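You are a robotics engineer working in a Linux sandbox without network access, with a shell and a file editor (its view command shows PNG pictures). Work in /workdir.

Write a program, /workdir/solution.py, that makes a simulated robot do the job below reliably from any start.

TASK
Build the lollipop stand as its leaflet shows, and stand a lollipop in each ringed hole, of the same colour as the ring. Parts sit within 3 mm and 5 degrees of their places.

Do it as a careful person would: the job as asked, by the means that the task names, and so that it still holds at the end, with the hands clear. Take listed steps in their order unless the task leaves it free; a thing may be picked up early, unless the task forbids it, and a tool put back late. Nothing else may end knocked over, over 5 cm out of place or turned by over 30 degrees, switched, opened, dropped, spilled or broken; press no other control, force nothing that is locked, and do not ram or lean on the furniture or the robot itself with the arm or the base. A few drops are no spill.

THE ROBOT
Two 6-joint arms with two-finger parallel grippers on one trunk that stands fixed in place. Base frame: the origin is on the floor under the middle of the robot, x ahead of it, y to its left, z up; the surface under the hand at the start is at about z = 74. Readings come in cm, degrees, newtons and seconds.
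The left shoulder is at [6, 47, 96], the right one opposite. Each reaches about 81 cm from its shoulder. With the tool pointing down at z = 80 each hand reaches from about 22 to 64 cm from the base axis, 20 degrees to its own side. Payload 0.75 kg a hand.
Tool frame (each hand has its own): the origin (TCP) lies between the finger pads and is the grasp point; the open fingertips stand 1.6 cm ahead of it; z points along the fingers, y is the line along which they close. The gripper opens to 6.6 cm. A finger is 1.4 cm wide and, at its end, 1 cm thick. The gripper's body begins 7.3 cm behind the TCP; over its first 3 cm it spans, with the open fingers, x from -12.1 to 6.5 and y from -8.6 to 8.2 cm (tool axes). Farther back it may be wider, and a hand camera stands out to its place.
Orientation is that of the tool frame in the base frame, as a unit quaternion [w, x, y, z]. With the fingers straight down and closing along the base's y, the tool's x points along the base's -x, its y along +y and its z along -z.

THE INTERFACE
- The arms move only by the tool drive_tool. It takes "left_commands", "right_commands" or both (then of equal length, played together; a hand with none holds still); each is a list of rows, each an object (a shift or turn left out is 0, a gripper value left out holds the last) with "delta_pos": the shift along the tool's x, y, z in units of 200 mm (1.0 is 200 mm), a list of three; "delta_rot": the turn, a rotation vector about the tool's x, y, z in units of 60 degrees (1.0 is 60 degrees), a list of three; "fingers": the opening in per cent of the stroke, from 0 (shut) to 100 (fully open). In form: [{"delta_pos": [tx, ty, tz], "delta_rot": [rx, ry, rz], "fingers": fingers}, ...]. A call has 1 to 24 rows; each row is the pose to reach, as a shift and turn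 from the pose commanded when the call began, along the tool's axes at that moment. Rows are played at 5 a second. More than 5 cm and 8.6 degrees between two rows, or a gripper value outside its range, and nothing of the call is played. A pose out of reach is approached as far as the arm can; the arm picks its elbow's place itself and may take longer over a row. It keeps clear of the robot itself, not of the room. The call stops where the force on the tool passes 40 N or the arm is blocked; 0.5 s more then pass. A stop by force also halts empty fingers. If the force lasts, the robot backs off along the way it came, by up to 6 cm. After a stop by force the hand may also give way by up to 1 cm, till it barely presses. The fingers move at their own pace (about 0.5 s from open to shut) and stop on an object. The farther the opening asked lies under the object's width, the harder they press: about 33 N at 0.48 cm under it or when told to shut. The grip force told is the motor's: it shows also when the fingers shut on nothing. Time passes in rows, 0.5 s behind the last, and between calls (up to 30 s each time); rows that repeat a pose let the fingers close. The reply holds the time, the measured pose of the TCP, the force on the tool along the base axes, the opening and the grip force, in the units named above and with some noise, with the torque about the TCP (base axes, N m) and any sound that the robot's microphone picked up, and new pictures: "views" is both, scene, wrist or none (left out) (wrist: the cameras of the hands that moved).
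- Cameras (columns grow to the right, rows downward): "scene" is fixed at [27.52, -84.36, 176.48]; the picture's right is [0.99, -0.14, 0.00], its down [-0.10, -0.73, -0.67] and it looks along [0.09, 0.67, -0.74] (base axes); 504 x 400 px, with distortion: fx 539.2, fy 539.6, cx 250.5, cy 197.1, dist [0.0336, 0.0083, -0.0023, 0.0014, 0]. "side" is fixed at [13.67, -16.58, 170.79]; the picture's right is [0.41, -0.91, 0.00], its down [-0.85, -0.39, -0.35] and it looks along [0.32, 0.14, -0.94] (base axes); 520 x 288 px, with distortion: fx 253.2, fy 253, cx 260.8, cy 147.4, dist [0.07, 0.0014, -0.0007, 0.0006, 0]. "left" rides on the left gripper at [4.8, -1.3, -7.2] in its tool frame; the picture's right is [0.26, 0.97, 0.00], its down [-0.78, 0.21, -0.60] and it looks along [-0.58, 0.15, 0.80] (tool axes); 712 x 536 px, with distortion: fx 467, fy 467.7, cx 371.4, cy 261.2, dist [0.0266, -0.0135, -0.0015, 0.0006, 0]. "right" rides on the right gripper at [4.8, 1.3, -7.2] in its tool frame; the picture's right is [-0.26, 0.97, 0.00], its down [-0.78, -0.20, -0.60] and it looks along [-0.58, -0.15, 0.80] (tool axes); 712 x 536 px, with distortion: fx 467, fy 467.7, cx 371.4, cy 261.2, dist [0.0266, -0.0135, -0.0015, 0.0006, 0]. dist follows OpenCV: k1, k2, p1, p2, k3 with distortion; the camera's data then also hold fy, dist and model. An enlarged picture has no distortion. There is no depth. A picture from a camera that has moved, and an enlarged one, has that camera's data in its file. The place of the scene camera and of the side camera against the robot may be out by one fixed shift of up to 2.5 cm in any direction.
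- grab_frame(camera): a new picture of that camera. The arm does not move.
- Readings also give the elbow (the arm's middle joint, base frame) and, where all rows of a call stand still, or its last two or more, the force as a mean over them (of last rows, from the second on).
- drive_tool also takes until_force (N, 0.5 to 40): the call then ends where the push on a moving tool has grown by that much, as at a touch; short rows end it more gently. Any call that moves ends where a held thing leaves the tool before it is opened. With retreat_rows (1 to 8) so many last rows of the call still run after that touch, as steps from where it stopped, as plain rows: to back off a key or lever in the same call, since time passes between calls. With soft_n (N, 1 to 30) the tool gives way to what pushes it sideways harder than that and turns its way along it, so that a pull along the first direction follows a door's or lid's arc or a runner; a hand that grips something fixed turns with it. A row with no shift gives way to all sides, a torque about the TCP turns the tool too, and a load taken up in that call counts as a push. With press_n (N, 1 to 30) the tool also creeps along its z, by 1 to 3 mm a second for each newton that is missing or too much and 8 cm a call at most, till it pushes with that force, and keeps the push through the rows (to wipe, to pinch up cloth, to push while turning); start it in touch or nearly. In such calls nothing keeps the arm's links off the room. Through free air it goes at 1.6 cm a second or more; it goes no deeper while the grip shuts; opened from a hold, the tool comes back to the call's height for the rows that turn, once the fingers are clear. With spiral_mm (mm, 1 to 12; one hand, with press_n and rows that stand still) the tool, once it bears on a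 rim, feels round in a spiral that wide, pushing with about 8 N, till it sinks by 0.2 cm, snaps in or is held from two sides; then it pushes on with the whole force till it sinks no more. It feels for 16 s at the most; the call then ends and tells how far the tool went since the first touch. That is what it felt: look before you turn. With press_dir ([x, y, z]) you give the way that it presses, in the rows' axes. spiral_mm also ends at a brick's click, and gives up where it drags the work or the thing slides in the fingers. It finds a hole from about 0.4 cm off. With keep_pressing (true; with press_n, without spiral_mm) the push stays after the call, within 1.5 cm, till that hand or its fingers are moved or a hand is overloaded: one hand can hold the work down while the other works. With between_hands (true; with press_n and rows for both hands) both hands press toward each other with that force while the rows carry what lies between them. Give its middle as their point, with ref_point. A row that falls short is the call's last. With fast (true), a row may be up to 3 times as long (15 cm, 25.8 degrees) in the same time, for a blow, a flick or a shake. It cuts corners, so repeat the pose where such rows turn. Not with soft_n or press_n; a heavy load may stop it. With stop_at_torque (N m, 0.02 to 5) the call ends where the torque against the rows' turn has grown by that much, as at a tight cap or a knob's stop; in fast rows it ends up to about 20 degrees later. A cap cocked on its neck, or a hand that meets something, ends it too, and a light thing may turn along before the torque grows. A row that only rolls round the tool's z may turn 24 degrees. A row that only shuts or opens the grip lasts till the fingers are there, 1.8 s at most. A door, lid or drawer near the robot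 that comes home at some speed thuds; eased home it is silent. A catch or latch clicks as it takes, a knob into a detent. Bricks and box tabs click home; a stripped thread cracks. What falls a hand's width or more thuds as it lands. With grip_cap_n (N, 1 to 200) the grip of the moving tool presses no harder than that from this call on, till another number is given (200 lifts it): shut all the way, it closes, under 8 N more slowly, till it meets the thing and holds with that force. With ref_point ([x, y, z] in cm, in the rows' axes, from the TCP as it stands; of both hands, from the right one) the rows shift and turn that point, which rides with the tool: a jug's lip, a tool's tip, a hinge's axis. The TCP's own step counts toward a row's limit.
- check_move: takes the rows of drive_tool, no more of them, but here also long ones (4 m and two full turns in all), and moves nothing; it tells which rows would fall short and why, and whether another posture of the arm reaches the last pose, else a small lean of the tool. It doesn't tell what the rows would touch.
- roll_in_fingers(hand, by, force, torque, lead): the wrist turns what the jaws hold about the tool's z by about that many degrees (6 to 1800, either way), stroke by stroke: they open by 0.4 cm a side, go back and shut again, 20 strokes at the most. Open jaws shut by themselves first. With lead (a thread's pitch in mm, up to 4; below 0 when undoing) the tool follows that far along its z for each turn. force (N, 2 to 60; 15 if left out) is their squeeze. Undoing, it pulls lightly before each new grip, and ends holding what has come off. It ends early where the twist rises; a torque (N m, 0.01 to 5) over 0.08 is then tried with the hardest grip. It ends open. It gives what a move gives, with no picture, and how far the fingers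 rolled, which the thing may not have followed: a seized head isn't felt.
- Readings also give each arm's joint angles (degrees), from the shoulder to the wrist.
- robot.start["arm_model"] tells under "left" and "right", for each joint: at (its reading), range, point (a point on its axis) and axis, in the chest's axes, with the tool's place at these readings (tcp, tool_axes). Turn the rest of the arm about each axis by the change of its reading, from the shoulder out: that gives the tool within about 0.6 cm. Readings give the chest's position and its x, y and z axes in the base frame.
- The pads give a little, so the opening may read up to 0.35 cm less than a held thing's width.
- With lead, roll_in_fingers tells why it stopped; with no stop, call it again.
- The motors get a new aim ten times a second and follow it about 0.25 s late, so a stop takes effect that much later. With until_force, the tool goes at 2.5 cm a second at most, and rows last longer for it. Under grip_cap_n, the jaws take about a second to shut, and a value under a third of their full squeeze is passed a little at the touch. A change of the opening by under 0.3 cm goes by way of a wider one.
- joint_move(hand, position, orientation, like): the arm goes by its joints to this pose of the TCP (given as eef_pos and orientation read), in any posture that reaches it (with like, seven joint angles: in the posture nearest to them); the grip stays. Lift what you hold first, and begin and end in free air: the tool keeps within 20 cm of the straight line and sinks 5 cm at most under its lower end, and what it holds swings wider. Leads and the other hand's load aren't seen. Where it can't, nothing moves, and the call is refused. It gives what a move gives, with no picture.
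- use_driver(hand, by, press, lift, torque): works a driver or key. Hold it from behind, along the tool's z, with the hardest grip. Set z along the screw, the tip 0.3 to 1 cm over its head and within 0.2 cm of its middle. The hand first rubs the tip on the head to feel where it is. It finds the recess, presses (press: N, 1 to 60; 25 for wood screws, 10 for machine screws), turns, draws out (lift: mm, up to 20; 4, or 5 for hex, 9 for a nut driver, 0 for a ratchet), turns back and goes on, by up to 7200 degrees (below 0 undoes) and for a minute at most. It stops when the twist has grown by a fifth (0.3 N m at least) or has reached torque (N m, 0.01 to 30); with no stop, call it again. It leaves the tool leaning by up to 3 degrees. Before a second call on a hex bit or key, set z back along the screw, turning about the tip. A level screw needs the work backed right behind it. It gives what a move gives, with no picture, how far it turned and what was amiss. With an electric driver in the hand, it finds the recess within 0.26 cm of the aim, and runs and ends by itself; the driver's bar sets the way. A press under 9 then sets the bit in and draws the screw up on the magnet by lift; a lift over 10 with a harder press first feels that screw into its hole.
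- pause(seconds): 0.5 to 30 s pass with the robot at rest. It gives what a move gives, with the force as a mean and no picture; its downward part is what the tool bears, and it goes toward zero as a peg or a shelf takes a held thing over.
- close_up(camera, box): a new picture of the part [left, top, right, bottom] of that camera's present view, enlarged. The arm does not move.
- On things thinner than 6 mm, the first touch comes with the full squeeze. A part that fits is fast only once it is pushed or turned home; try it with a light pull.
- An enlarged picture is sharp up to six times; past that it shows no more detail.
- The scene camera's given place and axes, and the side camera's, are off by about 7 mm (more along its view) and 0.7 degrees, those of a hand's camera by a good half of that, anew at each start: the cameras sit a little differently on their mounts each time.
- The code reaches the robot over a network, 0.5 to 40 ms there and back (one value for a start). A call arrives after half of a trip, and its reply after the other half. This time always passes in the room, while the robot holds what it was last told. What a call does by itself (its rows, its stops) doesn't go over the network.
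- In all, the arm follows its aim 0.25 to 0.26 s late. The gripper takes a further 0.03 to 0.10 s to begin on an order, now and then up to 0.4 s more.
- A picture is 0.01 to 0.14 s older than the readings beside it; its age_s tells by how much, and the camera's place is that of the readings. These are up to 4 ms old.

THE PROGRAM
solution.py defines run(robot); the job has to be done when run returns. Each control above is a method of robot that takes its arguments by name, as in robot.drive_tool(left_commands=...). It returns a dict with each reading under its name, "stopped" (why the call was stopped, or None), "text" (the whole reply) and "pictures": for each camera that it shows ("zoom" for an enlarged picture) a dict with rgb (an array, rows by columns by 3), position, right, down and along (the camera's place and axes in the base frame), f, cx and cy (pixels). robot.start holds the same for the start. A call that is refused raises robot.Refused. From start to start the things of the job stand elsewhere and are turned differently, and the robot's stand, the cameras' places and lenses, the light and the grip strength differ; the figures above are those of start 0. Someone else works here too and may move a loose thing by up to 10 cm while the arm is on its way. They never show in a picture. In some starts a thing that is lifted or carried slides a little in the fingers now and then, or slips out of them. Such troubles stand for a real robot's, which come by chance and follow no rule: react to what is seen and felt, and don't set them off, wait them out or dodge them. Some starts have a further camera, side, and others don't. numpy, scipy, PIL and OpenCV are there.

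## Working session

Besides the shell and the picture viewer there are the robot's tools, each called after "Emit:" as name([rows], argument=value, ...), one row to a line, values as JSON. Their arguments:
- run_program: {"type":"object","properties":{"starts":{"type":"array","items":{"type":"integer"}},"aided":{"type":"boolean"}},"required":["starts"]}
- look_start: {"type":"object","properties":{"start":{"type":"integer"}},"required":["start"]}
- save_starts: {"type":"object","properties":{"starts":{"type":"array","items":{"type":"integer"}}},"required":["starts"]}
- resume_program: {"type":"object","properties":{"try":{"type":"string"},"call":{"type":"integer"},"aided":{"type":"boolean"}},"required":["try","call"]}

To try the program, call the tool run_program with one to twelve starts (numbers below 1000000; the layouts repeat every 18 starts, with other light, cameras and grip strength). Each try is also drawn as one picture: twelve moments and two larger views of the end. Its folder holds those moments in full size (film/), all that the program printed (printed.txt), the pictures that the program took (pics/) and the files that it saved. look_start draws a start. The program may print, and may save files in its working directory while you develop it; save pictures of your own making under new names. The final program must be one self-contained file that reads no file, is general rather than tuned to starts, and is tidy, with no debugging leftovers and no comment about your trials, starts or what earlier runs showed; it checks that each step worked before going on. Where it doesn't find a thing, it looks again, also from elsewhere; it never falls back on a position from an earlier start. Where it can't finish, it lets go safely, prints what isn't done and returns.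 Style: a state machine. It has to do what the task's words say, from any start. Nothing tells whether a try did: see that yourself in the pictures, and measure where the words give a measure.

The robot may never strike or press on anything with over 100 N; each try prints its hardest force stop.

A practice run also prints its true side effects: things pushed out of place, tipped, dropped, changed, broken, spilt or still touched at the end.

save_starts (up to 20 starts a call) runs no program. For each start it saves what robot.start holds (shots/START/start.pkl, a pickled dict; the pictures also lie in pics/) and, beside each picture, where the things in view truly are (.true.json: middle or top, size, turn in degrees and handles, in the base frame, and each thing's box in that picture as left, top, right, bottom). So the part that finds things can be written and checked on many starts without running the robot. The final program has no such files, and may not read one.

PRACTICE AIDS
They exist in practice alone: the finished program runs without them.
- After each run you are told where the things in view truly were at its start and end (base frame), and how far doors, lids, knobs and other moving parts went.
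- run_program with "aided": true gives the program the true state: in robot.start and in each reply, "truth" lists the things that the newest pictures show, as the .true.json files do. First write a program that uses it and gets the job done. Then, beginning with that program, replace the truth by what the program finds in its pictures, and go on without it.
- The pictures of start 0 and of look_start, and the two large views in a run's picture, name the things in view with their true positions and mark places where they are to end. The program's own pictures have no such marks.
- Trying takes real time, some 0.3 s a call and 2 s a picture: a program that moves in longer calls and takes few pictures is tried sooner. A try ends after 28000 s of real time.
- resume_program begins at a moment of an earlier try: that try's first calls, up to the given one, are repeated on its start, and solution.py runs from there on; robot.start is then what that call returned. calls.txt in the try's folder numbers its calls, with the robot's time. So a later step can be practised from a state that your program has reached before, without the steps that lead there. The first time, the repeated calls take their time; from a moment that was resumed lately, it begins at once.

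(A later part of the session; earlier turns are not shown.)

Emit:
run_program(starts=[400,401,402,403,404,405,406,407,408,409], aided=false)

```text
start 400: the program ran to its end; ended at 877 s after 351 calls; force stops 0; side effects: none; picture: runs/076_start400/film.png
truly, at the start (base frame, cm): stand post middle [36.5, -21.8, 79.5], turned -114.0 degrees; stand post middle [33.6, -28.2, 79.5], turned -114.0 degrees; stand shelf middle [28.8, -5.0, 74.9], turned -99.0 degrees; lollipop sign middle [43.5, -28.8, 80.7], turned -114.0 degrees; purple lollipop middle [56.8, 26.6, 74.9], turned 39.0 degrees; blue lollipop middle [34.9, 27.2, 74.9], turned -75.0 degrees; pink lollipop middle [44.2, 10.7, 76.0], turned 150.0 degrees; red lollipop middle [48.9, 27.3, 74.9], turned -122.0 degrees; yellow lollipop middle [32.0, 21.4, 78.8], turned -99.0 degrees; green lollipop middle [53.4, -12.6, 74.9], turned 30.0 degrees; orange lollipop middle [54.5, 9.0, 74.9], turned -40.0 degrees; brown lollipop middle [38.4, 14.7, 78.8], turned -129.0 degrees; lollipop holder middle [41.8, 18.0, 75.0], turned -90.0 degrees; stand base middle [41.8, -3.5, 75.3], turned -90.0 degrees; parts holder middle [39.2, -26.8, 75.0], turned -114.0 degrees; folded orange t-shirt middle [42.0, 44.5, 77.1], turned -89.0 degrees
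truly, at the end (base frame, cm): stand post middle [45.3, 5.1, 80.1], turned -36.0 degrees; stand post middle [45.3, -12.1, 80.1], turned -13.0 degrees; stand shelf middle [45.3, -3.5, 84.5], turned -90.0 degrees; lollipop sign middle [46.6, -3.4, 90.1], turned -90.0 degrees; purple lollipop middle [44.1, 1.5, 88.4], turned 93.0 degrees; blue lollipop middle [44.6, -3.2, 88.4], turned 95.0 degrees; pink lollipop middle [44.8, -8.3, 88.4], turned 115.0 degrees; red lollipop middle [37.9, 4.1, 79.2], turned 56.0 degrees; yellow lollipop middle [38.1, -1.2, 79.2], turned -70.0 degrees; green lollipop middle [38.3, -5.9, 79.2], turned 62.0 degrees; orange lollipop middle [38.3, -11.1, 79.2], turned 49.0 degrees; green toffee middle [39.5, -48.7, 75.2], turned -96.0 degrees; folded orange t-shirt middle [42.0, 44.5, 77.1], turned -89.0 degrees; purple toffee middle [39.9, -53.9, 75.2], turned 134.0 degrees; purple toffee middle [32.0, -48.0, 75.2], turned 172.0 degrees; green toffee middle [32.1, -53.1, 75.2], turned 77.0 degrees
The stand is built and filled.

start 401: the program ran to its end; ended at 965 s after 384 calls; force stops 0; side effects: none; picture: runs/076_start401/film.png
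truly, at the start (base frame, cm): stand post middle [38.3, -19.1, 79.5], turned -95.0 degrees; stand post middle [37.6, -26.1, 79.5], turned -95.0 degrees; stand shelf middle [35.0, 1.1, 74.9], turned -99.0 degrees; lollipop sign middle [47.1, -23.5, 80.7], turned -95.0 degrees; purple lollipop middle [50.8, 16.2, 74.9], turned 81.0 degrees; blue lollipop middle [30.7, 31.0, 74.9], turned -133.0 degrees; pink lollipop middle [53.9, 31.0, 74.9], turned -106.0 degrees; red lollipop middle [63.8, 30.7, 74.9], turned 79.0 degrees; yellow lollipop middle [59.6, 8.3, 74.9], turned -172.0 degrees; green lollipop middle [57.4, -0.8, 74.9], turned -146.0 degrees; orange lollipop middle [42.8, 32.1, 74.9], turned -126.0 degrees; stand base middle [46.8, 1.5, 75.3], turned -90.0 degrees; brown lollipop middle [43.4, 19.7, 78.8], turned -129.0 degrees; parts holder middle [42.4, -23.0, 75.0], turned -95.0 degrees; lollipop holder middle [46.8, 23.0, 75.0], turned -90.0 degrees; folded orange t-shirt middle [47.0, 49.5, 77.1], turned -89.0 degrees
truly, at the end (base frame, cm): stand post middle [50.3, 10.1, 80.1], turned 33.0 degrees; stand post middle [50.3, -7.1, 80.1], turned 25.0 degrees; stand shelf middle [50.3, 1.5, 84.5], turned -90.0 degrees; lollipop sign middle [51.6, 1.6, 90.1], turned -90.0 degrees; purple lollipop middle [49.1, 6.6, 88.4], turned 119.0 degrees; blue lollipop middle [49.5, 1.5, 88.4], turned 94.0 degrees; pink lollipop middle [49.7, -3.2, 88.4], turned 84.0 degrees; red lollipop middle [43.2, 8.9, 79.2], turned 77.0 degrees; yellow lollipop middle [43.3, 4.0, 79.2], turned 87.0 degrees; green lollipop middle [42.9, -0.9, 79.2], turned 72.0 degrees; orange lollipop middle [43.1, -6.2, 79.2], turned 58.0 degrees; folded orange t-shirt middle [47.0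, 49.5, 77.1], turned -89.0 degrees; green toffee middle [38.5, -53.1, 75.2], turned -106.0 degrees; green toffee middle [37.1, -48.1, 75.2], turned 77.0 degrees; purple toffee middle [36.5, -57.7, 75.2], turned 168.0 degrees; purple toffee middle [44.9, -48.9, 75.2], turned 134.0 degrees
The stand is built and filled.

start 402: the program ran to its end; ended at 1571 s after 607 calls; force stops 0; side effects: none; picture: runs/076_start402/film.png
truly, at the start (base frame, cm): stand post middle [37.6, -21.7, 79.5], turned -68.0 degrees; stand post middle [40.1, -28.2, 79.5], turned -68.0 degrees; stand shelf middle [36.1, 2.7, 74.9], turned -94.0 degrees; lollipop sign middle [47.4, -21.6, 80.7], turned -68.0 degrees; purple lollipop middle [55.0, 32.8, 74.9], turned 165.0 degrees; blue lollipop middle [36.2, 34.6, 74.9], turned -96.0 degrees; pink lollipop middle [60.1, 14.7, 75.3], turned -57.0 degrees; red lollipop middle [57.9, 0.8, 74.9], turned 97.0 degrees; yellow lollipop middle [46.3, 33.2, 74.9], turned 58.0 degrees; green lollipop middle [65.7, 31.7, 74.9], turned -125.0 degrees; orange lollipop middle [30.6, 28.1, 74.9], turned -32.0 degrees; brown lollipop middle [43.4, 19.7, 78.8], turned -129.0 degrees; stand base middle [46.8, 1.5, 75.3], turned -90.0 degrees; lollipop holder middle [46.8, 23.0, 75.0], turned -90.0 degrees; folded orange t-shirt middle [47.0, 49.5, 77.1], turned -89.0 degrees; folded orange t-shirt middle [47.3, 50.0, 75.0], turned -91.0 degrees
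truly, at the end (base frame, cm): stand post middle [50.3, 10.1, 80.1], turned 18.0 degrees; stand post middle [50.3, -7.1, 80.1], turned 113.0 degrees; stand shelf middle [50.3, 1.5, 84.5], turned -90.0 degrees; lollipop sign middle [52.1, 1.5, 90.1], turned -90.0 degrees; purple lollipop middle [49.1, 6.5, 88.4], turned 128.0 degrees; blue lollipop middle [49.4, 1.9, 88.4], turned 90.0 degrees; pink lollipop middle [49.5, -3.8, 88.4], turned 82.0 degrees; red lollipop middle [57.9, 0.8, 74.9], turned 97.0 degrees; yellow lollipop middle [43.3, 3.9, 79.2], turned 82.0 degrees; green lollipop middle [43.3, -1.1, 79.2], turned 58.0 degrees; orange lollipop middle [43.2, -6.1, 79.2], turned 168.0 degrees; green toffee middle [38.5, -53.1, 75.2], turned -106.0 degrees; green toffee middle [37.1, -48.1, 75.2], turned 77.0 degrees; folded orange t-shirt middle [47.0, 49.5, 77.1], turned -89.0 degrees; purple toffee middle [36.5, -57.7, 75.2], turned 168.0 degrees; purple toffee middle [37.0, -43.0, 75.2], turned 172.0 degrees
Setback: the shelf is not where it was.
Setback: the orange lollipop is not where it was.
Setback: no part that is next in turn can be reached.
Setback: no part that is next in turn can be reached.
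Setback: no part that is next in turn can be reached.
Setback: no part that is next in turn can be reached.
Setback: no part that is next in turn can be reached.
Setback: no part that is next in turn can be reached.
Setback: no part that is next in turn can be reached.
Setback: no part that is next in turn can be reached.
Setback: no part that is next in turn can be reached.
Setback: no part that is next in turn can be reached.
Setback: no part that is next in turn can be reached.
Setback: no part that is next in turn can be reached.
Setback: no part that is next in turn can be reached.
Setback: no part that is next in turn can be reached.
Setback: no part that is next in turn can be reached.
Not in place: red lollipop.

start 403: the program ran to its end; ended at 770 s after 315 calls; force stops 0; side effects: none; picture: runs/076_start403/film.png
truly, at the start (base frame, cm): stand post middle [48.4, -19.7, 79.5], turned -95.0 degrees; stand post middle [47.8, -26.7, 79.5], turned -95.0 degrees; stand shelf middle [33.9, -14.3, 74.9], turned 107.0 degrees; lollipop sign middle [57.3, -24.0, 80.7], turned -95.0 degrees; purple lollipop middle [67.3, 34.2, 74.9], turned 94.0 degrees; blue lollipop middle [32.8, 33.9, 74.9], turned -38.0 degrees; pink lollipop middle [33.8, 9.8, 74.9], turned -63.0 degrees; red lollipop middle [32.6, 22.4, 74.9], turned -152.0 degrees; yellow lollipop middle [43.3, 34.2, 74.9], turned 94.0 degrees; green lollipop middle [59.5, -8.5, 74.9], turned -142.0 degrees; orange lollipop middle [60.8, 32.6, 74.9], turned -70.0 degrees; brown lollipop middle [43.4, 19.7, 78.8], turned -129.0 degrees; lollipop holder middle [46.8, 23.0, 75.0], turned -90.0 degrees; folded orange t-shirt middle [47.0, 49.5, 77.1], turned -89.0 degrees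; folded orange t-shirt middle [47.3, 50.0, 75.0], turned -91.0 degrees; green toffee middle [37.3, -64.0, 75.2], turned 99.0 degrees
truly, at the end (base frame, cm): stand post middle [50.3, -7.0, 80.1], turned -136.0 degrees; stand post middle [50.3, 10.1, 80.1], turned -67.0 degrees; stand shelf middle [50.3, 1.6, 84.5], turned -90.0 degrees; lollipop sign middle [51.7, 1.5, 90.1], turned -90.0 degrees; purple lollipop middle [49.2, 6.3, 88.4], turned 178.0 degrees; blue lollipop middle [49.6, 1.2, 88.4], turned 87.0 degrees; pink lollipop middle [49.8, -3.5, 88.4], turned 83.0 degrees; red lollipop middle [43.1, 8.9, 79.2], turned 79.0 degrees; yellow lollipop middle [43.3, 3.9, 79.2], turned 63.0 degrees; green lollipop middle [42.9, -1.1, 79.2], turned 63.0 degrees; orange lollipop middle [43.2, -5.9, 79.2], turned 115.0 degrees; folded orange t-shirt middle [47.0, 49.5, 77.1], turned -89.0 degrees; purple toffee middle [37.0, -43.0, 75.2], turned 172.0 degrees; purple toffee middle [44.9, -48.9, 75.2], turned 134.0 degrees; green toffee middle [44.5, -43.7, 75.2], turned -96.0 degrees; low sweet bin middle [45.8, -51.0, 76.5], turned -90.0 degrees
The stand is built and filled.

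start 404: the program ran to its end; ended at 761 s after 306 calls; force stops 0; side effects: none; picture: runs/076_start404/film.png
truly, at the start (base frame, cm): stand post middle [36.4, -28.6, 79.5], turned -89.0 degrees; stand post middle [36.6, -35.6, 79.5], turned -89.0 degrees; stand shelf middle [33.6, -5.4, 74.9], turned -93.0 degrees; lollipop sign middle [45.7, -31.9, 80.7], turned -89.0 degrees; purple lollipop middle [55.1, -27.9, 74.9], turned -127.0 degrees; blue lollipop middle [62.8, 19.3, 74.9], turned 166.0 degrees; pink lollipop middle [58.3, 1.0, 74.9], turned -14.0 degrees; red lollipop middle [33.0, 16.2, 74.9], turned -28.0 degrees; yellow lollipop middle [32.7, 24.1, 74.9], turned 141.0 degrees; green lollipop middle [39.2, 23.8, 74.9], turned 121.0 degrees; orange lollipop middle [56.0, 26.2, 74.9], turned -5.0 degrees; parts holder middle [41.0, -32.0, 75.0], turned -89.0 degrees; brown lollipop middle [43.4, 9.7, 78.8], turned -129.0 degrees; stand base middle [46.8, -8.5, 75.3], turned -90.0 degrees; green toffee middle [38.5, -47.5, 75.2], turned -89.0 degrees; lollipop holder middle [46.8, 13.0, 75.0], turned -90.0 degrees
truly, at the end (base frame, cm): stand post middle [50.3, -17.1, 80.1], turned 32.0 degrees; stand post middle [50.3, 0.1, 80.1], turned 1.0 degrees; stand shelf middle [50.2, -8.5, 84.5], turned -90.0 degrees; lollipop sign middle [51.6, -8.5, 90.1], turned -90.0 degrees; purple lollipop middle [49.5, -3.7, 88.4], turned 92.0 degrees; blue lollipop middle [49.3, -8.8, 88.4], turned 87.0 degrees; pink lollipop middle [49.2, -13.2, 88.4], turned 86.0 degrees; red lollipop middle [43.0, -1.2, 79.2], turned 84.0 degrees; yellow lollipop middle [43.3, -6.0, 79.2], turned 64.0 degrees; green lollipop middle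 [43.3, -11.1, 79.2], turned 51.0 degrees; orange lollipop middle [43.3, -16.0, 79.2], turned 68.0 degrees; purple toffee middle [37.0, -53.0, 75.2], turned 172.0 degrees; green toffee middle [38.5, -47.5, 75.2], turned -89.0 degrees; green toffee middle [37.1, -58.1, 75.2], turned 77.0 degrees; green toffee middle [44.5, -53.7, 75.2], turned -96.0 degrees; purple toffee middle [46.4, -49.0, 75.2], turned -11.0 degrees
The stand is built and filled.

start 405: the program ran to its end; ended at 1069 s after 416 calls; force stops 0; side effects: none; picture: runs/076_start405/film.png
truly, at the start (base frame, cm): stand post middle [30.1, -19.9, 79.5], turned -99.0 degrees; stand post middle [28.9, -26.9, 79.5], turned -99.0 degrees; stand shelf middle [30.4, -3.3, 74.9], turned -92.0 degrees; lollipop sign middle [38.6, -24.9, 80.7], turned -99.0 degrees; purple lollipop middle [55.2, 16.6, 74.9], turned 169.0 degrees; blue lollipop middle [30.9, 15.8, 74.9], turned 88.0 degrees; pink lollipop middle [53.6, 6.6, 74.9], turned -20.0 degrees; red lollipop middle [53.2, -3.2, 74.9], turned -130.0 degrees; yellow lollipop middle [59.4, 33.1, 74.9], turned 67.0 degrees; green lollipop middle [51.2, 10.2, 74.9], turned 154.0 degrees; orange lollipop middle [39.5, 36.4, 74.9], turned -91.0 degrees; brown lollipop middle [38.4, 19.7, 78.8], turned -129.0 degrees; lollipop holder middle [41.8, 23.0, 75.0], turned -90.0 degrees; stand base middle [41.8, 1.5, 75.3], turned -90.0 degrees; parts holder middle [33.9, -24.1, 75.0], turned -99.0 degrees; folded orange t-shirt middle [42.0, 49.5, 77.1], turned -89.0 degrees
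truly, at the end (base frame, cm): stand post middle [45.3, 10.1, 80.1], turned 55.0 degrees; stand post middle [45.3, -7.1, 80.1], turned 29.0 degrees; stand shelf middle [45.3, 1.5, 84.5], turned -90.0 degrees; lollipop sign middle [46.8, 1.5, 90.1], turned -90.0 degrees; purple lollipop middle [44.2, 6.7, 88.4], turned 85.0 degrees; blue lollipop middle [44.2, 1.8, 88.4], turned 91.0 degrees; pink lollipop middle [44.2, -3.8, 88.4], turned 90.0 degrees; red lollipop middle [38.2, 9.1, 79.2], turned 59.0 degrees; yellow lollipop middle [38.1, 4.0, 79.2], turned 52.0 degrees; green lollipop middle [38.1, -0.7, 79.2], turned 49.0 degrees; orange lollipop middle [38.1, -5.8, 79.2], turned -91.0 degrees; folded orange t-shirt middle [42.0, 49.5, 77.1], turned -89.0 degrees; green toffee middle [33.5, -53.1, 75.2], turned -106.0 degrees; purple toffee middle [39.9, -48.9, 75.2], turned 134.0 degrees; folded orange t-shirt middle [42.3, 50.0, 75.0], turned -91.0 degrees; green toffee middle [41.8, -53.8, 75.2], turned 93.0 degrees
Setback: the post is jammed in its holder.
The stand is built and filled.

start 406: the program ran to its end; ended at 813 s after 341 calls; force stops 0; side effects: none; picture: runs/076_start406/film.png
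truly, at the start (base frame, cm): stand post middle [51.8, -26.4, 79.5], turned -83.0 degrees; stand post middle [52.7, -33.4, 79.5], turned -83.0 degrees; stand shelf middle [38.6, -15.1, 74.9], turned 87.0 degrees; lollipop sign middle [61.4, -28.7, 80.7], turned -83.0 degrees; purple lollipop middle [65.0, 23.6, 74.9], turned -130.0 degrees; blue lollipop middle [36.9, 23.6, 74.9], turned -27.0 degrees; pink lollipop middle [42.5, 9.5, 74.9], turned -72.0 degrees; red lollipop middle [50.3, 29.2, 74.9], turned 158.0 degrees; yellow lollipop middle [63.0, -14.5, 74.9], turned -120.0 degrees; green lollipop middle [41.6, 4.8, 74.9], turned -13.0 degrees; orange lollipop middle [62.1, 29.9, 74.9], turned -96.0 degrees; green toffee middle [42.3, -69.0, 75.2], turned 99.0 degrees; purple toffee middle [41.5, -62.7, 75.2], turned 168.0 degrees; green toffee middle [43.5, -58.1, 75.2], turned -106.0 degrees; purple toffee middle [50.3, -67.7, 75.2], turned -83.0 degrees; green toffee middle [50.6, -62.4, 75.2], turned -87.0 degrees
truly, at the end (base frame, cm): stand post middle [55.3, 5.1, 80.1], turned -33.0 degrees; stand post middle [55.3, -12.1, 80.1], turned -73.0 degrees; stand shelf middle [55.3, -3.5, 84.5], turned -90.0 degrees; lollipop sign middle [56.8, -3.5, 90.1], turned -90.0 degrees; purple lollipop middle [54.3, 1.2, 88.4], turned 90.0 degrees; blue lollipop middle [54.8, -3.7, 88.4], turned 97.0 degrees; pink lollipop middle [54.2, -8.3, 88.4], turned 71.0 degrees; red lollipop middle [48.2, 3.8, 79.2], turned 61.0 degrees; yellow lollipop middle [48.1, -1.0, 79.2], turned 114.0 degrees; green lollipop middle [48.1, -6.0, 79.2], turned 97.0 degrees; orange lollipop middle [48.3, -11.1, 79.2], turned 61.0 degrees; purple toffee middle [42.0, -48.0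, 75.2], turned 172.0 degrees; green toffee middle [43.5, -58.1, 75.2], turned -106.0 degrees; green toffee middle [43.5, -42.5, 75.2], turned -89.0 degrees; folded orange t-shirt middle [52.0, 44.5, 77.1], turned -89.0 degrees; green toffee middle [49.5, -48.7, 75.2], turned -96.0 degrees
Setback: the shelf is not where it was.
The stand is built and filled.

start 407: the program ran to its end; ended at 965 s after 380 calls; force stops 0; side effects: none; picture: runs/076_start407/film.png
truly, at the start (base frame, cm): stand post middle [47.8, -25.3, 79.5], turned -92.0 degrees; stand post middle [47.6, -32.3, 79.5], turned -92.0 degrees; stand shelf middle [35.4, -14.2, 74.9], turned -92.0 degrees; lollipop sign middle [57.0, -29.0, 80.7], turned -92.0 degrees; purple lollipop middle [45.2, 28.1, 74.9], turned -78.0 degrees; blue lollipop middle [68.9, 21.0, 74.9], turned 73.0 degrees; pink lollipop middle [33.2, 9.0, 74.9], turned -178.0 degrees; red lollipop middle [58.2, -12.2, 74.9], turned -47.0 degrees; yellow lollipop middle [36.5, 21.3, 74.9], turned 72.0 degrees; green lollipop middle [31.7, 23.5, 74.9], turned -110.0 degrees; orange lollipop middle [58.0, -5.2, 74.9], turned 103.0 degrees; brown lollipop middle [43.4, 9.7, 78.8], turned -129.0 degrees; lollipop holder middle [46.8, 13.0, 75.0], turned -90.0 degrees; folded orange t-shirt middle [47.0, 39.5, 77.1], turned -89.0 degrees; folded orange t-shirt middle [47.3, 40.0, 75.0], turned -91.0 degrees; stand base middle [46.8, -8.5, 75.3], turned -90.0 degrees
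truly, at the end (base frame, cm): stand post middle [50.3, 0.1, 80.1], turned -43.0 degrees; stand post middle [50.3, -17.1, 80.1], turned -170.0 degrees; stand shelf middle [50.3, -8.5, 84.5], turned -90.0 degrees; lollipop sign middle [51.6, -8.4, 90.1], turned -90.0 degrees; purple lollipop middle [49.3, -3.6, 88.4], turned -21.0 degrees; blue lollipop middle [49.2, -8.8, 88.4], turned 88.0 degrees; pink lollipop middle [49.3, -13.2, 88.4], turned 32.0 degrees; red lollipop middle [42.9, -0.9, 79.2], turned 91.0 degrees; yellow lollipop middle [42.8, -6.0, 79.2], turned 59.0 degrees; green lollipop middle [43.2, -10.9, 79.2], turned 64.0 degrees; orange lollipop middle [43.3, -16.1, 79.2], turned 160.0 degrees; purple toffee middle [37.0, -53.0, 75.2], turned 172.0 degrees; green toffee middle [38.5, -47.5, 75.2], turned -89.0 degrees; green toffee middle [37.1, -58.1, 75.2], turned 77.0 degrees; green toffee middle [44.5, -53.7, 75.2], turned -96.0 degrees; purple toffee middle [46.4, -49.0, 75.2], turned -11.0 degrees
The stand is built and filled.

start 408: the program ran to its end; ended at 789 s after 324 calls; force stops 0; side effects: none; picture: runs/076_start408/film.png
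truly, at the start (base frame, cm): stand post middle [41.1, -16.9, 79.5], turned -123.0 degrees; stand post middle [37.3, -22.8, 79.5], turned -123.0 degrees; stand shelf middle [31.6, 0.0, 74.9], turned -94.0 degrees; lollipop sign middle [47.0, -24.8, 80.7], turned -123.0 degrees; purple lollipop middle [31.5, 21.5, 74.9], turned -142.0 degrees; blue lollipop middle [57.0, 33.0, 74.9], turned -50.0 degrees; pink lollipop middle [34.6, 31.4, 74.9], turned -77.0 degrees; red lollipop middle [42.4, 33.1, 74.9], turned 72.0 degrees; yellow lollipop middle [69.1, 29.3, 74.9], turned 118.0 degrees; green lollipop middle [57.7, -1.5, 74.9], turned -142.0 degrees; orange lollipop middle [31.0, 15.4, 74.9], turned -138.0 degrees; stand base middle [46.8, 1.5, 75.3], turned -90.0 degrees; brown lollipop middle [43.4, 19.7, 78.8], turned -129.0 degrees; lollipop holder middle [46.8, 23.0, 75.0], turned -90.0 degrees; parts holder middle [43.0, -22.3, 75.0], turned -123.0 degrees; folded orange t-shirt middle [47.0, 49.5, 77.1], turned -89.0 degrees
truly, at the end (base frame, cm): stand post middle [50.3, 10.1, 80.1], turned -78.0 degrees; stand post middle [50.3, -7.1, 80.1], turned -71.0 degrees; stand shelf middle [50.3, 1.4, 84.5], turned -90.0 degrees; lollipop sign middle [51.6, 1.5, 90.1], turned -90.0 degrees; purple lollipop middle [49.2, 6.6, 88.4], turned 91.0 degrees; blue lollipop middle [49.5, 1.8, 88.4], turned 88.0 degrees; pink lollipop middle [49.6, -3.9, 88.4], turned 78.0 degrees; red lollipop middle [43.3, 9.1, 79.2], turned 71.0 degrees; yellow lollipop middle [43.1, 4.0, 79.2], turned 65.0 degrees; green lollipop middle [42.9, -0.9, 79.2], turned 87.0 degrees; orange lollipop middle [43.0, -6.1, 79.2], turned 61.0 degrees; folded orange t-shirt middle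 [47.0, 49.5, 77.1], turned -89.0 degrees; green toffee middle [38.5, -53.1, 75.2], turned -106.0 degrees; green toffee middle [37.1, -48.1, 75.2], turned 77.0 degrees; purple toffee middle [36.5, -57.7, 75.2], turned 168.0 degrees; purple toffee middle [37.0, -43.0, 75.2], turned 172.0 degrees
The stand is built and filled.

start 409: the program ran to its end; ended at 924 s after 366 calls; force stops 0; side effects: none; picture: runs/076_start409/film.png
truly, at the start (base frame, cm): stand post middle [33.6, -30.5, 79.5], turned -70.0 degrees; stand post middle [36.0, -37.1, 79.5], turned -70.0 degrees; stand shelf middle [35.3, -4.7, 74.9], turned -94.0 degrees; lollipop sign middle [43.5, -30.7, 80.7], turned -70.0 degrees; purple lollipop middle [60.1, 7.2, 75.3], turned -59.0 degrees; blue lollipop middle [36.5, 23.0, 74.9], turned 81.0 degrees; pink lollipop middle [30.9, 13.3, 74.9], turned -12.0 degrees; red lollipop middle [46.6, 24.4, 74.9], turned -19.0 degrees; yellow lollipop middle [64.4, 17.5, 74.9], turned 104.0 degrees; green lollipop middle [63.5, 26.7, 74.9], turned 164.0 degrees; orange lollipop middle [30.6, 24.2, 74.9], turned 40.0 degrees; brown lollipop middle [43.4, 9.7, 78.8], turned -129.0 degrees; stand base middle [46.8, -8.5, 75.3], turned -90.0 degrees; parts holder middle [39.0, -32.3, 75.0], turned -70.0 degrees; lollipop holder middle [46.8, 13.0, 75.0], turned -90.0 degrees; folded orange t-shirt middle [47.0, 39.5, 77.1], turned -89.0 degrees
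truly, at the end (base frame, cm): stand post middle [50.3, -17.1, 80.1], turned 40.0 degrees; stand post middle [50.3, 0.1, 80.1], turned -71.0 degrees; stand shelf middle [50.3, -8.5, 84.5], turned -90.0 degrees; lollipop sign middle [51.6, -8.5, 90.1], turned -90.0 degrees; purple lollipop middle [49.3, -3.6, 88.4], turned 92.0 degrees; blue lollipop middle [49.1, -8.5, 88.4], turned 80.0 degrees; pink lollipop middle [49.5, -13.5, 88.4], turned 89.0 degrees; red lollipop middle [43.2, -1.0, 79.2], turned 69.0 degrees; yellow lollipop middle [43.3, -6.1, 79.2], turned 60.0 degrees; green lollipop middle [43.2, -11.1, 79.2], turned 69.0 degrees; orange lollipop middle [42.9, -16.1, 79.2], turned 55.0 degrees; purple toffee middle [37.0, -53.0, 75.2], turned 172.0 degrees; green toffee middle [38.5, -47.5, 75.2], turned -89.0 degrees; green toffee middle [37.1, -58.1, 75.2], turned 77.0 degrees; folded orange t-shirt middle [47.0, 39.6, 77.1], turned -89.0 degrees; green toffee middle [44.5, -53.7, 75.2], turned -96.0 degrees
The stand is built and filled.
```

```bash
cd /workdir; ls runs | tail -15; cat src/h_plan.py
```

```text
075_start375
075_start376
075_start377
075_start381
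075_start382
076_start400
076_start401
076_start402
076_start403
076_start404
076_start405
076_start406
076_start407
076_start408
076_start409


# ---------------------------------------------------------------- planning

WORLD = np.eye(4)
ROBOT_BODY = block(WORLD, (-30, 18), (-60, 60), (0, 83.5))
DETOUR, NUDGE = 5.0, 4.0  # the costs of laying a part down on the way, and of pushing it aside
MOST_NUDGES = 3  # for a lollipop, before the stand is built
MEETING = (42, 0, TABLE + 34)  # where one hand may pass a part to the other


def table_top(height):
    return block(WORLD, (10, 120), (-100, 100), (0, TABLE + height))


@dataclass(eq=False)
class Seat:
    """A place on a board, the points where the part goes in, the parts that may go there, and the one that is there."""
    name: str
    board: Board
    place: np.ndarray
    mouths: list
    takers: list
    part: Part = None

    def entries(self):
        return apply(self.board.pose, self.mouths)

    def offsets(self, at, home):
        """How far a part is from its home, at each point where it goes in."""
        return apply(at @ inv(home), self.entries()) - self.entries()


@dataclass
class Take:
    """The ways in which an arm can take a part by a hold: the part's poses in the tool, and their costs."""
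    arm: Arm
    part: Part
    hold: Hold
    helds: np.ndarray
    costs: np.ndarray

    def only(self, rows):
        return Take(self.arm, self.part, self.hold, self.helds[rows], self.costs[rows])


@dataclass(order=True)
class Move:
    """An arm takes a part, held at a pose in its tool, to a goal: in a seat, on the table, or in the air, from
    where the other arm's onward move goes on.

    Instead it may nudge or straighten the part, by a sweep of the fingers that is given in the tool frame.
    """
    cost: float
    arm: Arm = field(default=None, compare=False)
    part: Part = field(default=None, compare=False)
    hold: Hold = field(default=None, compare=False)
    held: np.ndarray = field(default=None, compare=False)
    goal: np.ndarray = field(default=None, compare=False)
    seat: Seat = field(default=None, compare=False)
    action: str = field(default='grasp', compare=False)
    sweep: np.ndarray = field(default=None, compare=False)
    onward: 'Move' = field(default=None, compare=False)


NO_MOVE = Move(np.inf)


def is_above_table(tools, gap):
    spheres = hand_spheres(gap)
    return np.min(apply(tools, spheres[:, :3])[..., 2] - spheres[:, 3], -1) > TABLE - 0.3


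class Bench:
    """What is known of the things on the table, and the choice of the next move."""

    def __init__(self, arms):
        self.arms = arms
        self.base, self.shelf, self.sign = base, shelf, sign = Base('base'), Shelf('shelf'), Sign('sign')
        self.posts = [Post('post'), Post('post')]
        lollipops = {colour: Lollipop(colour) for colour in (*shelf.rings, *base.rings, 'brown')}
        self.lollipops = list(lollipops.values())
        self.parts = [base, shelf, sign, *self.posts, *self.lollipops]
        pins = [(*xy, 2 * Post.half + Post.pin) for xy in base.holes]
        slot = [(shelf.slot[0], y, 0) for y in (-Sign.half_tab, Sign.half_tab)]
        self.steps = [
            [Seat('post', base, shift(*xy, Post.half), [(*xy, 0)], self.posts) for xy in base.holes],
            [Seat('shelf', base, shift(base.holes[0][0], 0, 2 * Post.half + shelf.size[2]), pins, [shelf])],
            [Seat('sign', shelf, shift(*shelf.slot, Sign.tab - Sign.depth), slot, [sign])],
            *([Seat(lollipops[colour].name, board, shift(*xy, Lollipop.length - Lollipop.depth), [(*xy, 0)],
                    [lollipops[colour]]) for colour, xy in board.rings.items()] for board in (shelf, base))]
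        self.seats = [seat for step in self.steps for seat in step]
        self.table, self.clutter, self.marked = None, [], None
        self.within_reach, self.nudged, self.failures = set(), [], []

    def is_loose(self, part):
        return part is not self.base and all(seat.part is not part for seat in self.seats)

    def is_at_hand(self, part):
        return part.pose is not None and self.is_loose(part)

    def filled(self):
        return sum(seat.part is not None for seat in self.seats)

    def missing(self):
        return [part for part in self.parts if part.pose is None]

    def home(self, seat):
        """Where a seat's part is to be, also while the shelf is not yet up."""
        if self.is_loose(seat.board):
            return self.home(self.steps[1][0]) @ seat.place
        return seat.board.pose @ seat.place

    def move_stand(self, board, seen):
        """Shifts the base and all that is built on it over the table, so that a board comes to where it was seen."""
        turn = rz(heading(seen[:3, 0]) - heading(board.pose[:3, 0]))
        change = pose(turn, (seen[:3, 3] - turn @ board.pose[:3, 3]) * [1, 1, 0])
        for part in self.parts:
            if not self.is_loose(part):
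                part.pose = change @ part.pose
        return change

    def find_parts(self, views, least_score=0.5):
        """Maps the table and finds all that is loose on it, but for a part that is known to be half in its seat."""
        self.table, self.clutter, self.within_reach = TableMap(self.base.pose, views), [], set()
        for part in self.parts:
            if self.is_loose(part) and not self.is_at_a_seat(part):
                part.pose = None

        def is_free(point):
            return clearance(point[None], 0, [*self.things(), self.table.leaflet]) > 0.3
        for part in self.missing():
            if part in self.lollipops:
                part.pose = find_lollipop(part, self.table, is_free, least_score).pose
            elif part in self.posts:
                part.pose = find_post(part, self.table, is_free).pose
            else:
                part.pose = (find_shelf if part is self.shelf else find_sign)(part, self.table).pose
        if self.sign.is_standing():
            self.table.align_holder(self.sign.eased())
        self.clutter, self.marked = self.table.clutter(self.things())
        for lollipop in filter(self.is_at_hand, self.lollipops):
            lollipop.sink(self.things(lollipop))

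    def bare_outline(self, part, at):
        """A part's outline at a pose, without what the other things hide of it."""
        solids = self.things(part)

        def outline(eye):
            edges = part.outline(eye)
            points = apply(at, np.vstack([edge.points for edge in edges]))
            hidden = ~is_in_sight(apply(at, [eye]), points, solids)[0]
            return list(map(Edge.without, edges, np.split(hidden, np.cumsum([len(edge.points) for edge in edges]))))
        return outline

    def sight(self, seat, part, at, views):
        """Fits a part that is thought to be in a seat, at about this pose."""
        mouth, outline = inv(at) @ pose(p=seat.entries().mean(0)), self.bare_outline(part, at)
        leans = pose(rx([0, 3.5, -3.5, 0, 0]) @ ry([0, 0, 0, 3.5, -3.5]))
        fits = (fit_outline(outline, views, at, doubt(2.5, (0.1, 0.1, 0.5), mouth), (22, 14, 9, 6, 4), start=start)
                for start in at @ mouth @ leans @ inv(mouth))
        return max(fits, key=Fit.matched)

    def is_home(self, seat, part, fit, most_rise=0.4):
        """Whether a fit shows the part upright and all the way down in its seat."""
        home = self.home(seat) @ part.turns
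        home = home[np.argmin(norm(rotvec((inv(home) @ fit.pose)[:, :3, :3])))]
        offsets, tilt = seat.offsets(fit.pose, home), angle_between(fit.pose[:3, 2], home[:3, 2])
        dev_print('     home?', seat.name, offsets.ravel(), tilt)
        return part.is_seen(fit) and tilt < 8 and norm(offsets[:, :2]).max() < 0.8 and offsets[:, 2].max() < most_rise

    def check_seats(self, views):
        """Checks the seated parts that bear nothing else, from the top down; one that is amiss counts as loose."""
        for seat in reversed(self.seats):
            part = seat.part
            bearing = self.posts * (not self.is_loose(self.shelf)) + [other.board for other in self.seats if other.part]
            if part and part not in bearing:
                part.pose = self.home(seat)
                fit = self.sight(seat, part, part.pose, views)
                if fit.seen() >= part.telling and not self.is_home(seat, part, fit):
                    part.pose, seat.part = fit.pose if part.is_seen(fit) else None, None

    def lean(self, views):
        """By how many degrees the sign leans backward in its slot."""
        seat = self.steps[2][0]
        fit = self.sight(seat, self.sign, self.home(seat), views)
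        return 90 - angle_between(fit.pose[:3, 2], self.shelf.pose[:3, 0])

    def is_at_a_seat(self, part):
        return part.pose is not None and any(norm(part.pose[:3, 3] - self.home(seat)[:3, 3]) < 2
                                             for seat in self.seats if part in seat.takers)

    def solids(self, *without, filled=()):
        return [ROBOT_BODY, table_top(-0.4), *self.things(*without, filled=filled)]

    def things(self, *without, filled=()):
        """All that is on the table, but for some parts, and as if some more seats were filled."""
        coming = [seat for seat in filled if seat.part is None]
        gone = [*without, *(part for seat in coming for part in seat.takers if self.is_loose(part))]
        solids = [s for part in self.parts if part.pose is not None and part not in gone for s in part.solids()]
        return self.clutter + solids + [s for seat in coming for s in seat.takers[0].solids(self.home(seat))]

    def takes(self, part, at, hold, solids, for_seat=False):
        """How each arm can take a part at a pose by a hold."""
        helds = part.grips(at, hold)
        lean = angle_between(helds[:, 2, :3] @ at[:3, :3].T, -UP)
        costs = hold.cost + (part.grip_cost(helds) if for_seat else (lean / 40) ** 2)
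        near = [solid for solid in solids if solid.distance(at[None, :3, 3])[0] < 12]
        tools, tips, body = at @ inv(helds), hand_spheres(hold.opening)[:12], part.spheres()
        settled = apply(tools @ part.settled(helds, hold), body[:, :3])
        least = min(clearance(apply(at, body[:, :3]), body[:, 3], near), 0) - 0.3
        usable = (np.isfinite(costs) & (clearance(apply(tools, tips[:, :3]), tips[:, 3], near) > 0.1)
                  & (clearance(settled, body[:, 3], near) > least))
        for arm in self.arms:
            take = Take(arm, part, hold, helds[usable], costs[usable])
            take.costs += self.mishaps(take) + arm.access(tools[usable], solids + part.solids(at), hold.opening)
            if np.isfinite(take.costs).any():
                yield take.only(np.isfinite(take.costs))

    def mishaps(self, take):
        """An extra cost for the grips that are like one that has failed."""
        failed = [move.held for move in self.failures if move.part is take.part and move.arm is take.arm]
        return sum(1.5 * (norm(to_twist(inv(held) @ take.helds) / [8, 8, 8, 1, 1, 1]) < 1.5)
                   for held in failed if len(take.helds))

    def taking_cost(self, part, at, holds, solids):
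        return min((take.costs.min() for hold in holds for take in self.takes(part, at, hold, solids)), default=np.inf)

    def setting(self, take, seat, solids):
        """The best of these ways to hold a part, for bringing it into its seat."""
        order = np.argsort(take.costs)
        kinds = np.round(np.column_stack([12 * take.helds[order, :3, 2], take.helds[order, :3, 3]]))
        if isinstance(take.part, Rod):
            take = take.only(order[np.unique(kinds, axis=0, return_index=True)[1]])
        goals = self.home(seat) @ take.part.turns
        costs = take.costs[:, None] + np.zeros(len(goals))
        cost, (i, j) = take.arm.cheapest(shift(z=take.part.drop) @ goals @ inv(take.helds)[:, None], costs,
                                         solids + take.part.solids(goals[0]), take.hold.release)
        return Move(cost, take.arm, take.part, take.hold, take.helds[i], goals[j], seat)

    def laying(self, take, spots, spot_costs):
        """The best of these ways to hold a part, for laying it down on one of the spots."""
        part, helds = take.part, take.part.settled(take.helds, take.hold)
        tools = shift(z=TABLE) @ part.resting @ part.turns @ inv(helds)[:, None]
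        tilts = np.abs(tools[..., 2, 1]) + (tools[..., 2, 2] > -0.3)
        pairs = np.arange(len(tools)), np.argmin(tilts, 1)
        rows = np.flatnonzero((tilts[pairs] < 0.1) & is_above_table(tools[pairs], take.hold.release))
        rows = rows[np.argsort(take.costs[rows])[:60]]
        if not len(rows) or not len(spots):
            return NO_MOVE
        goals = spots[:, None] @ part.turns[pairs[1][rows]]
        cost, (i, j) = take.arm.cheapest(goals @ inv(helds[rows]), spot_costs[:, None] + take.costs[rows],
                                         self.solids(part), take.hold.release)
        return Move(cost + DETOUR, take.arm, part, take.hold, take.helds[rows[j]], goals[i, j])

    def letting_go(self, move):
        """The move that brings a held part, turned as it is, just above a bare place on the table."""
        arm, part = move.arm, move.part
        centres, radii = arm.spheres(arm.read)
        points = self.table.points[6:-6:4, 6:-6:4].reshape(-1, 3)
        points = points[clearance(points[:, None], 0, self.things(part) + [self.marked]) > 5]
        tools = pose(arm.tool[:3, :3], points + (arm.tool[2, 3] - np.min(centres[:, 2] - radii)) * UP)
        cost, (i,) = arm.cheapest(tools, norm(points - arm.tool[:3, 3]) / 40, self.solids(part), move.hold.release)
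        return Move(cost, arm, part, move.hold, move.held, tools[i] @ move.held)

    def spots(self, part):
        """Poses in which a part could lie on bare table, and what the lack of room around each costs."""
        points = self.table.points[6:-6:5, 6:-6:5].reshape(-1, 1, 3)
        spots = (pose(rz(np.arange(0, 360, 20)), points) @ part.resting).reshape(-1, 4, 4)
        spheres = part.spheres()
        centres = apply(spots, spheres[:, :3])
        room = clearance(centres, spheres[:, 3], self.things(part) + [self.marked])
        good = (room > 1.5) & self.table.covers(centres, 2).all(1)
        spots, room = spots[good], room[good]
        away = norm(spots[:, :2, 3] - self.base.pose[:2, 3]) / 40
        tried = sum(norm(spots[:, :3, 3] - move.goal[:3, 3]) < 10 for move in self.failures if not move.seat)
        return spots, np.clip(4 - room, 0, 4) ** 2 / 8 + away ** 2 + 2 * tried

    def onward(self, part, seat, spots, solids):
        """For each spot, the cost of taking a part from there into its seat, by the best grips that will do."""
        rest, hold = shift(z=TABLE) @ part.resting, part.holds[0]
        helds = part.grips(rest, hold)
        costs = np.where(is_above_table(rest @ inv(helds), hold.opening), part.grip_cost(helds), np.inf)
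        order, best = np.argsort(costs)[:np.isfinite(costs).sum()], np.full(len(spots), np.inf)
        while len(order) and not np.isfinite(best).any():
            for arm in self.arms:
                take = Take(arm, part, hold, helds, costs)
                for move in sorted(self.setting(take.only([i]), seat, solids) for i in order[:12])[:3]:
                    if move < NO_MOVE:
                        best = np.minimum(best, move.cost + arm.access(spots @ inv(move.held), solids, hold.opening))
            order = order[12:]
        return best

    def direct(self, part, seat):
        """The best move of a part straight into its seat."""
        solids = self.solids(part)
        return min((self.setting(take, seat, solids) for hold in part.holds if hold.for_seat
                    for take in self.takes(part, part.pose, hold, solids, True)), default=NO_MOVE)

    def staged(self, part, seat, filled=()):
        """The best move that lays a part where it can be taken well for its seat, once some more seats are filled."""
        best = NO_MOVE
        if part.resting is not None:
            spots, costs = self.spots(part)
            costs += self.onward(part, seat, spots, self.solids(part, filled=filled))
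            spots, costs = spots[np.isfinite(costs)], costs[np.isfinite(costs)]
            for hold in part.holds:
                if len(spots) and DETOUR + costs.min() + hold.cost + 1 < best.cost:
                    takes = self.takes(part, part.pose, hold, self.solids(part))
                    best = min([best, *(self.laying(take, spots, costs) for take in takes)])
        return best

    def handing(self, part, seat):
        """The best move that takes up a fallen part and offers it to the other hand, to bring into its seat."""
        solids, firm, best = self.solids(part), part.holds[0], NO_MOVE
        offers = pose(Rotation.random(3000, np.random.default_rng(0)).as_matrix(), MEETING)
        helds = part.grips(self.home(seat), firm)
        onwards = {arm.other: self.setting(Take(arm, part, firm, helds, part.grip_cost(helds)), seat, solids)
                   for arm in self.arms}
        for take in (take for hold in part.holds for take in self.takes(part, part.pose, hold, solids)):
            onward = onwards[take.arm]
            if onward < NO_MOVE:
                giving, taking = hand_spheres(take.hold.release), hand_spheres(firm.opening)
                room = clearance(apply(onward.held @ inv(take.helds), giving[:, :3]), giving[:, 3],
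                                 [Cloud(taking[:, :3], taking[:, 3])])
                take.costs += np.where(room > 0.8, np.maximum(2.5 - room, 0), np.inf)
                costs = onward.cost + onward.arm.access(offers @ inv(onward.held), solids, firm.opening)
                for i in np.argsort(take.costs)[:10]:
                    cost, (j,) = take.arm.cheapest(offers @ inv(take.helds[i]), costs + take.costs[i], solids,
                                                   take.hold.release)
                    best = min(best, Move(cost, take.arm, part, take.hold, take.helds[i], offers[j], onward=onward))
        return best

    def nudge(self, part):
        """The best sweep of the fingertips that pushes a lying part to where it can be taken."""
        solids, body = self.solids(part), part.spheres()
        least = min(clearance(apply(part.pose, body[:, :3]), body[:, 3], solids), 0.3) - 0.2
        moves = []
        for hold, starts, azimuth, sweep, goal in part.nudges():
            if self.table.covers(goal[:3, 3], 1) and clearance(apply(goal, body[:, :3]), body[:, 3], solids) > least:
                turns = (90, -90, 0, 180) if hold is PUSHING else (90, -90)
                turn, lean, bank, height = grid(turns, np.arange(-42, 43, 6), hold.banks, (0.3, 0.9))
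                way, R = sweep * rz(azimuth)[:, 0], tool_axes(azimuth + turn, lean, 180) @ rx(bank)
                lift = height + np.abs(R[:, 2]) @ (0.7, 0.7, 0.5)
                tools = pose(R, starts[:, None] + lift[:, None] * UP - 1.1 * R[:, :, 2])
                costs = np.array([arm.access(tools, solids + part.solids(), hold.opening)
                                  + arm.access(pose(p=way) @ tools, solids, hold.opening) for arm in self.arms])
                costs = (costs + height + sweep / 4 + (np.hypot(lean, bank) / 40) ** 2) / 2
                costs += 3 * max(3.4 - clearance(goal[None, :3, 3], 0, self.things(part)), 0)
                i, j, k = np.unravel_index(np.argmin(costs), costs.shape)
                moves.append(Move(costs.min(), self.arms[i], part, hold, inv(tools[j, k]) @ part.pose, goal,
                                  action='nudge', sweep=way @ R[k]))
        moves = [move for move in sorted(moves)[:16] if move < NO_MOVE]
        for move in moves:
            move.cost += NUDGE + min(self.taking_cost(part, move.goal, part.holds[:4], solids), 15)
        return min(moves, default=NO_MOVE)

    def straightening(self, lean, past):
        """The best sweep of one finger that pushes the top of the leaning sign this far past upright."""
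        sign, hold, home = self.sign, self.sign.straddle, self.home(self.steps[2][0])
        sign.pose, sweep = home @ sign.pivot @ pose(ry(lean)) @ inv(sign.pivot), -2.0 * np.sign(lean)
        start = home @ shift(x=np.sign(sweep) * ((hold.opening - hold.width) / 2 + past) - sweep)
        moves = []
        for take in self.takes(sign, start, hold, self.solids(sign), True):
            held = take.helds[np.argmin(take.costs)]
            moves.append(Move(take.costs.min(), take.arm, sign, hold, held @ inv(start) @ sign.pose, home,
                              action='straighten', sweep=np.array([0, sweep * held[1, 0], 0])))
        return min(moves, default=NO_MOVE)

    def best(self, part, seat):
        move = self.direct(part, seat)
        return move if move.cost < DETOUR else min(move, self.staged(part, seat))

    def clearing(self, stand):
        """A move that lays out a lollipop which would be hard to take once the stand is up, if there is one."""
        stuck = []
        for seat in self.seats:
            part = seat.takers[0]
            if part in self.lollipops and self.is_at_hand(part) and part not in self.within_reach:
                solids = self.solids(part, filled=stand)
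                if not self.is_behind(part) and self.taking_cost(part, part.pose, part.holds[:1], solids) < 1.5:
                    self.within_reach.add(part)
                    continue
                move = self.staged(part, seat, stand)
                if move < NO_MOVE:
                    return move
                if self.nudged.count(part) < MOST_NUDGES:
                    stuck.append(part)
        return min(map(self.nudge, stuck), default=NO_MOVE)

    def pinched(self, move):
        """The other lollipops whose sticks the fingers might catch as they shut on something thin."""
        fingers = hand_spheres(move.hold.width)
        centres = apply(move.part.pose @ inv(move.held), fingers[:, :3])
        return [part for part in filter(self.is_at_hand, self.lollipops) if part is not move.part
                and move.hold.width < 1 and clearance(centres, fingers[:, 3], part.solids()) < 0.6]

    def sparing(self, move, stand):
        """The move itself, or first one that lays aside a lollipop which it might pinch."""
        pinched = self.pinched(move)
        asides = (self.staged(part, seat, stand) for seat in self.seats for part in seat.takers if part in pinched)
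        return next((aside for aside in asides if aside < NO_MOVE and not self.pinched(aside)), move)

    def next_move(self):
        """The next move in the leaflet's order."""
        empty = [seat for seat in self.seats if seat.part is None]
        stand = [seat for seat in empty if seat.takers[0] not in self.lollipops]
        step = next(step for step in self.steps if empty[0] in step)
        due = {seat: list(filter(self.is_at_hand, seat.takers)) for seat in step if seat in empty}

        def moves():
            if stand:
                yield self.clearing(stand)
            for seat, parts in due.items():
                yield min((self.best(part, seat) for part in parts), default=NO_MOVE)
            for seat, parts in due.items():
                yield from (self.handing(part, seat) for part in parts if not isinstance(part, Rod))
                yield from map(self.nudge, parts)
        return next((self.sparing(move, stand) for move in moves() if move < NO_MOVE), NO_MOVE)

    def is_behind(self, part):
        x, y, _ = apply(inv(self.base.pose), part.pose[:3, 3])
        return x > 0 and abs(y) < Base.size[1] / 2 + 5
```

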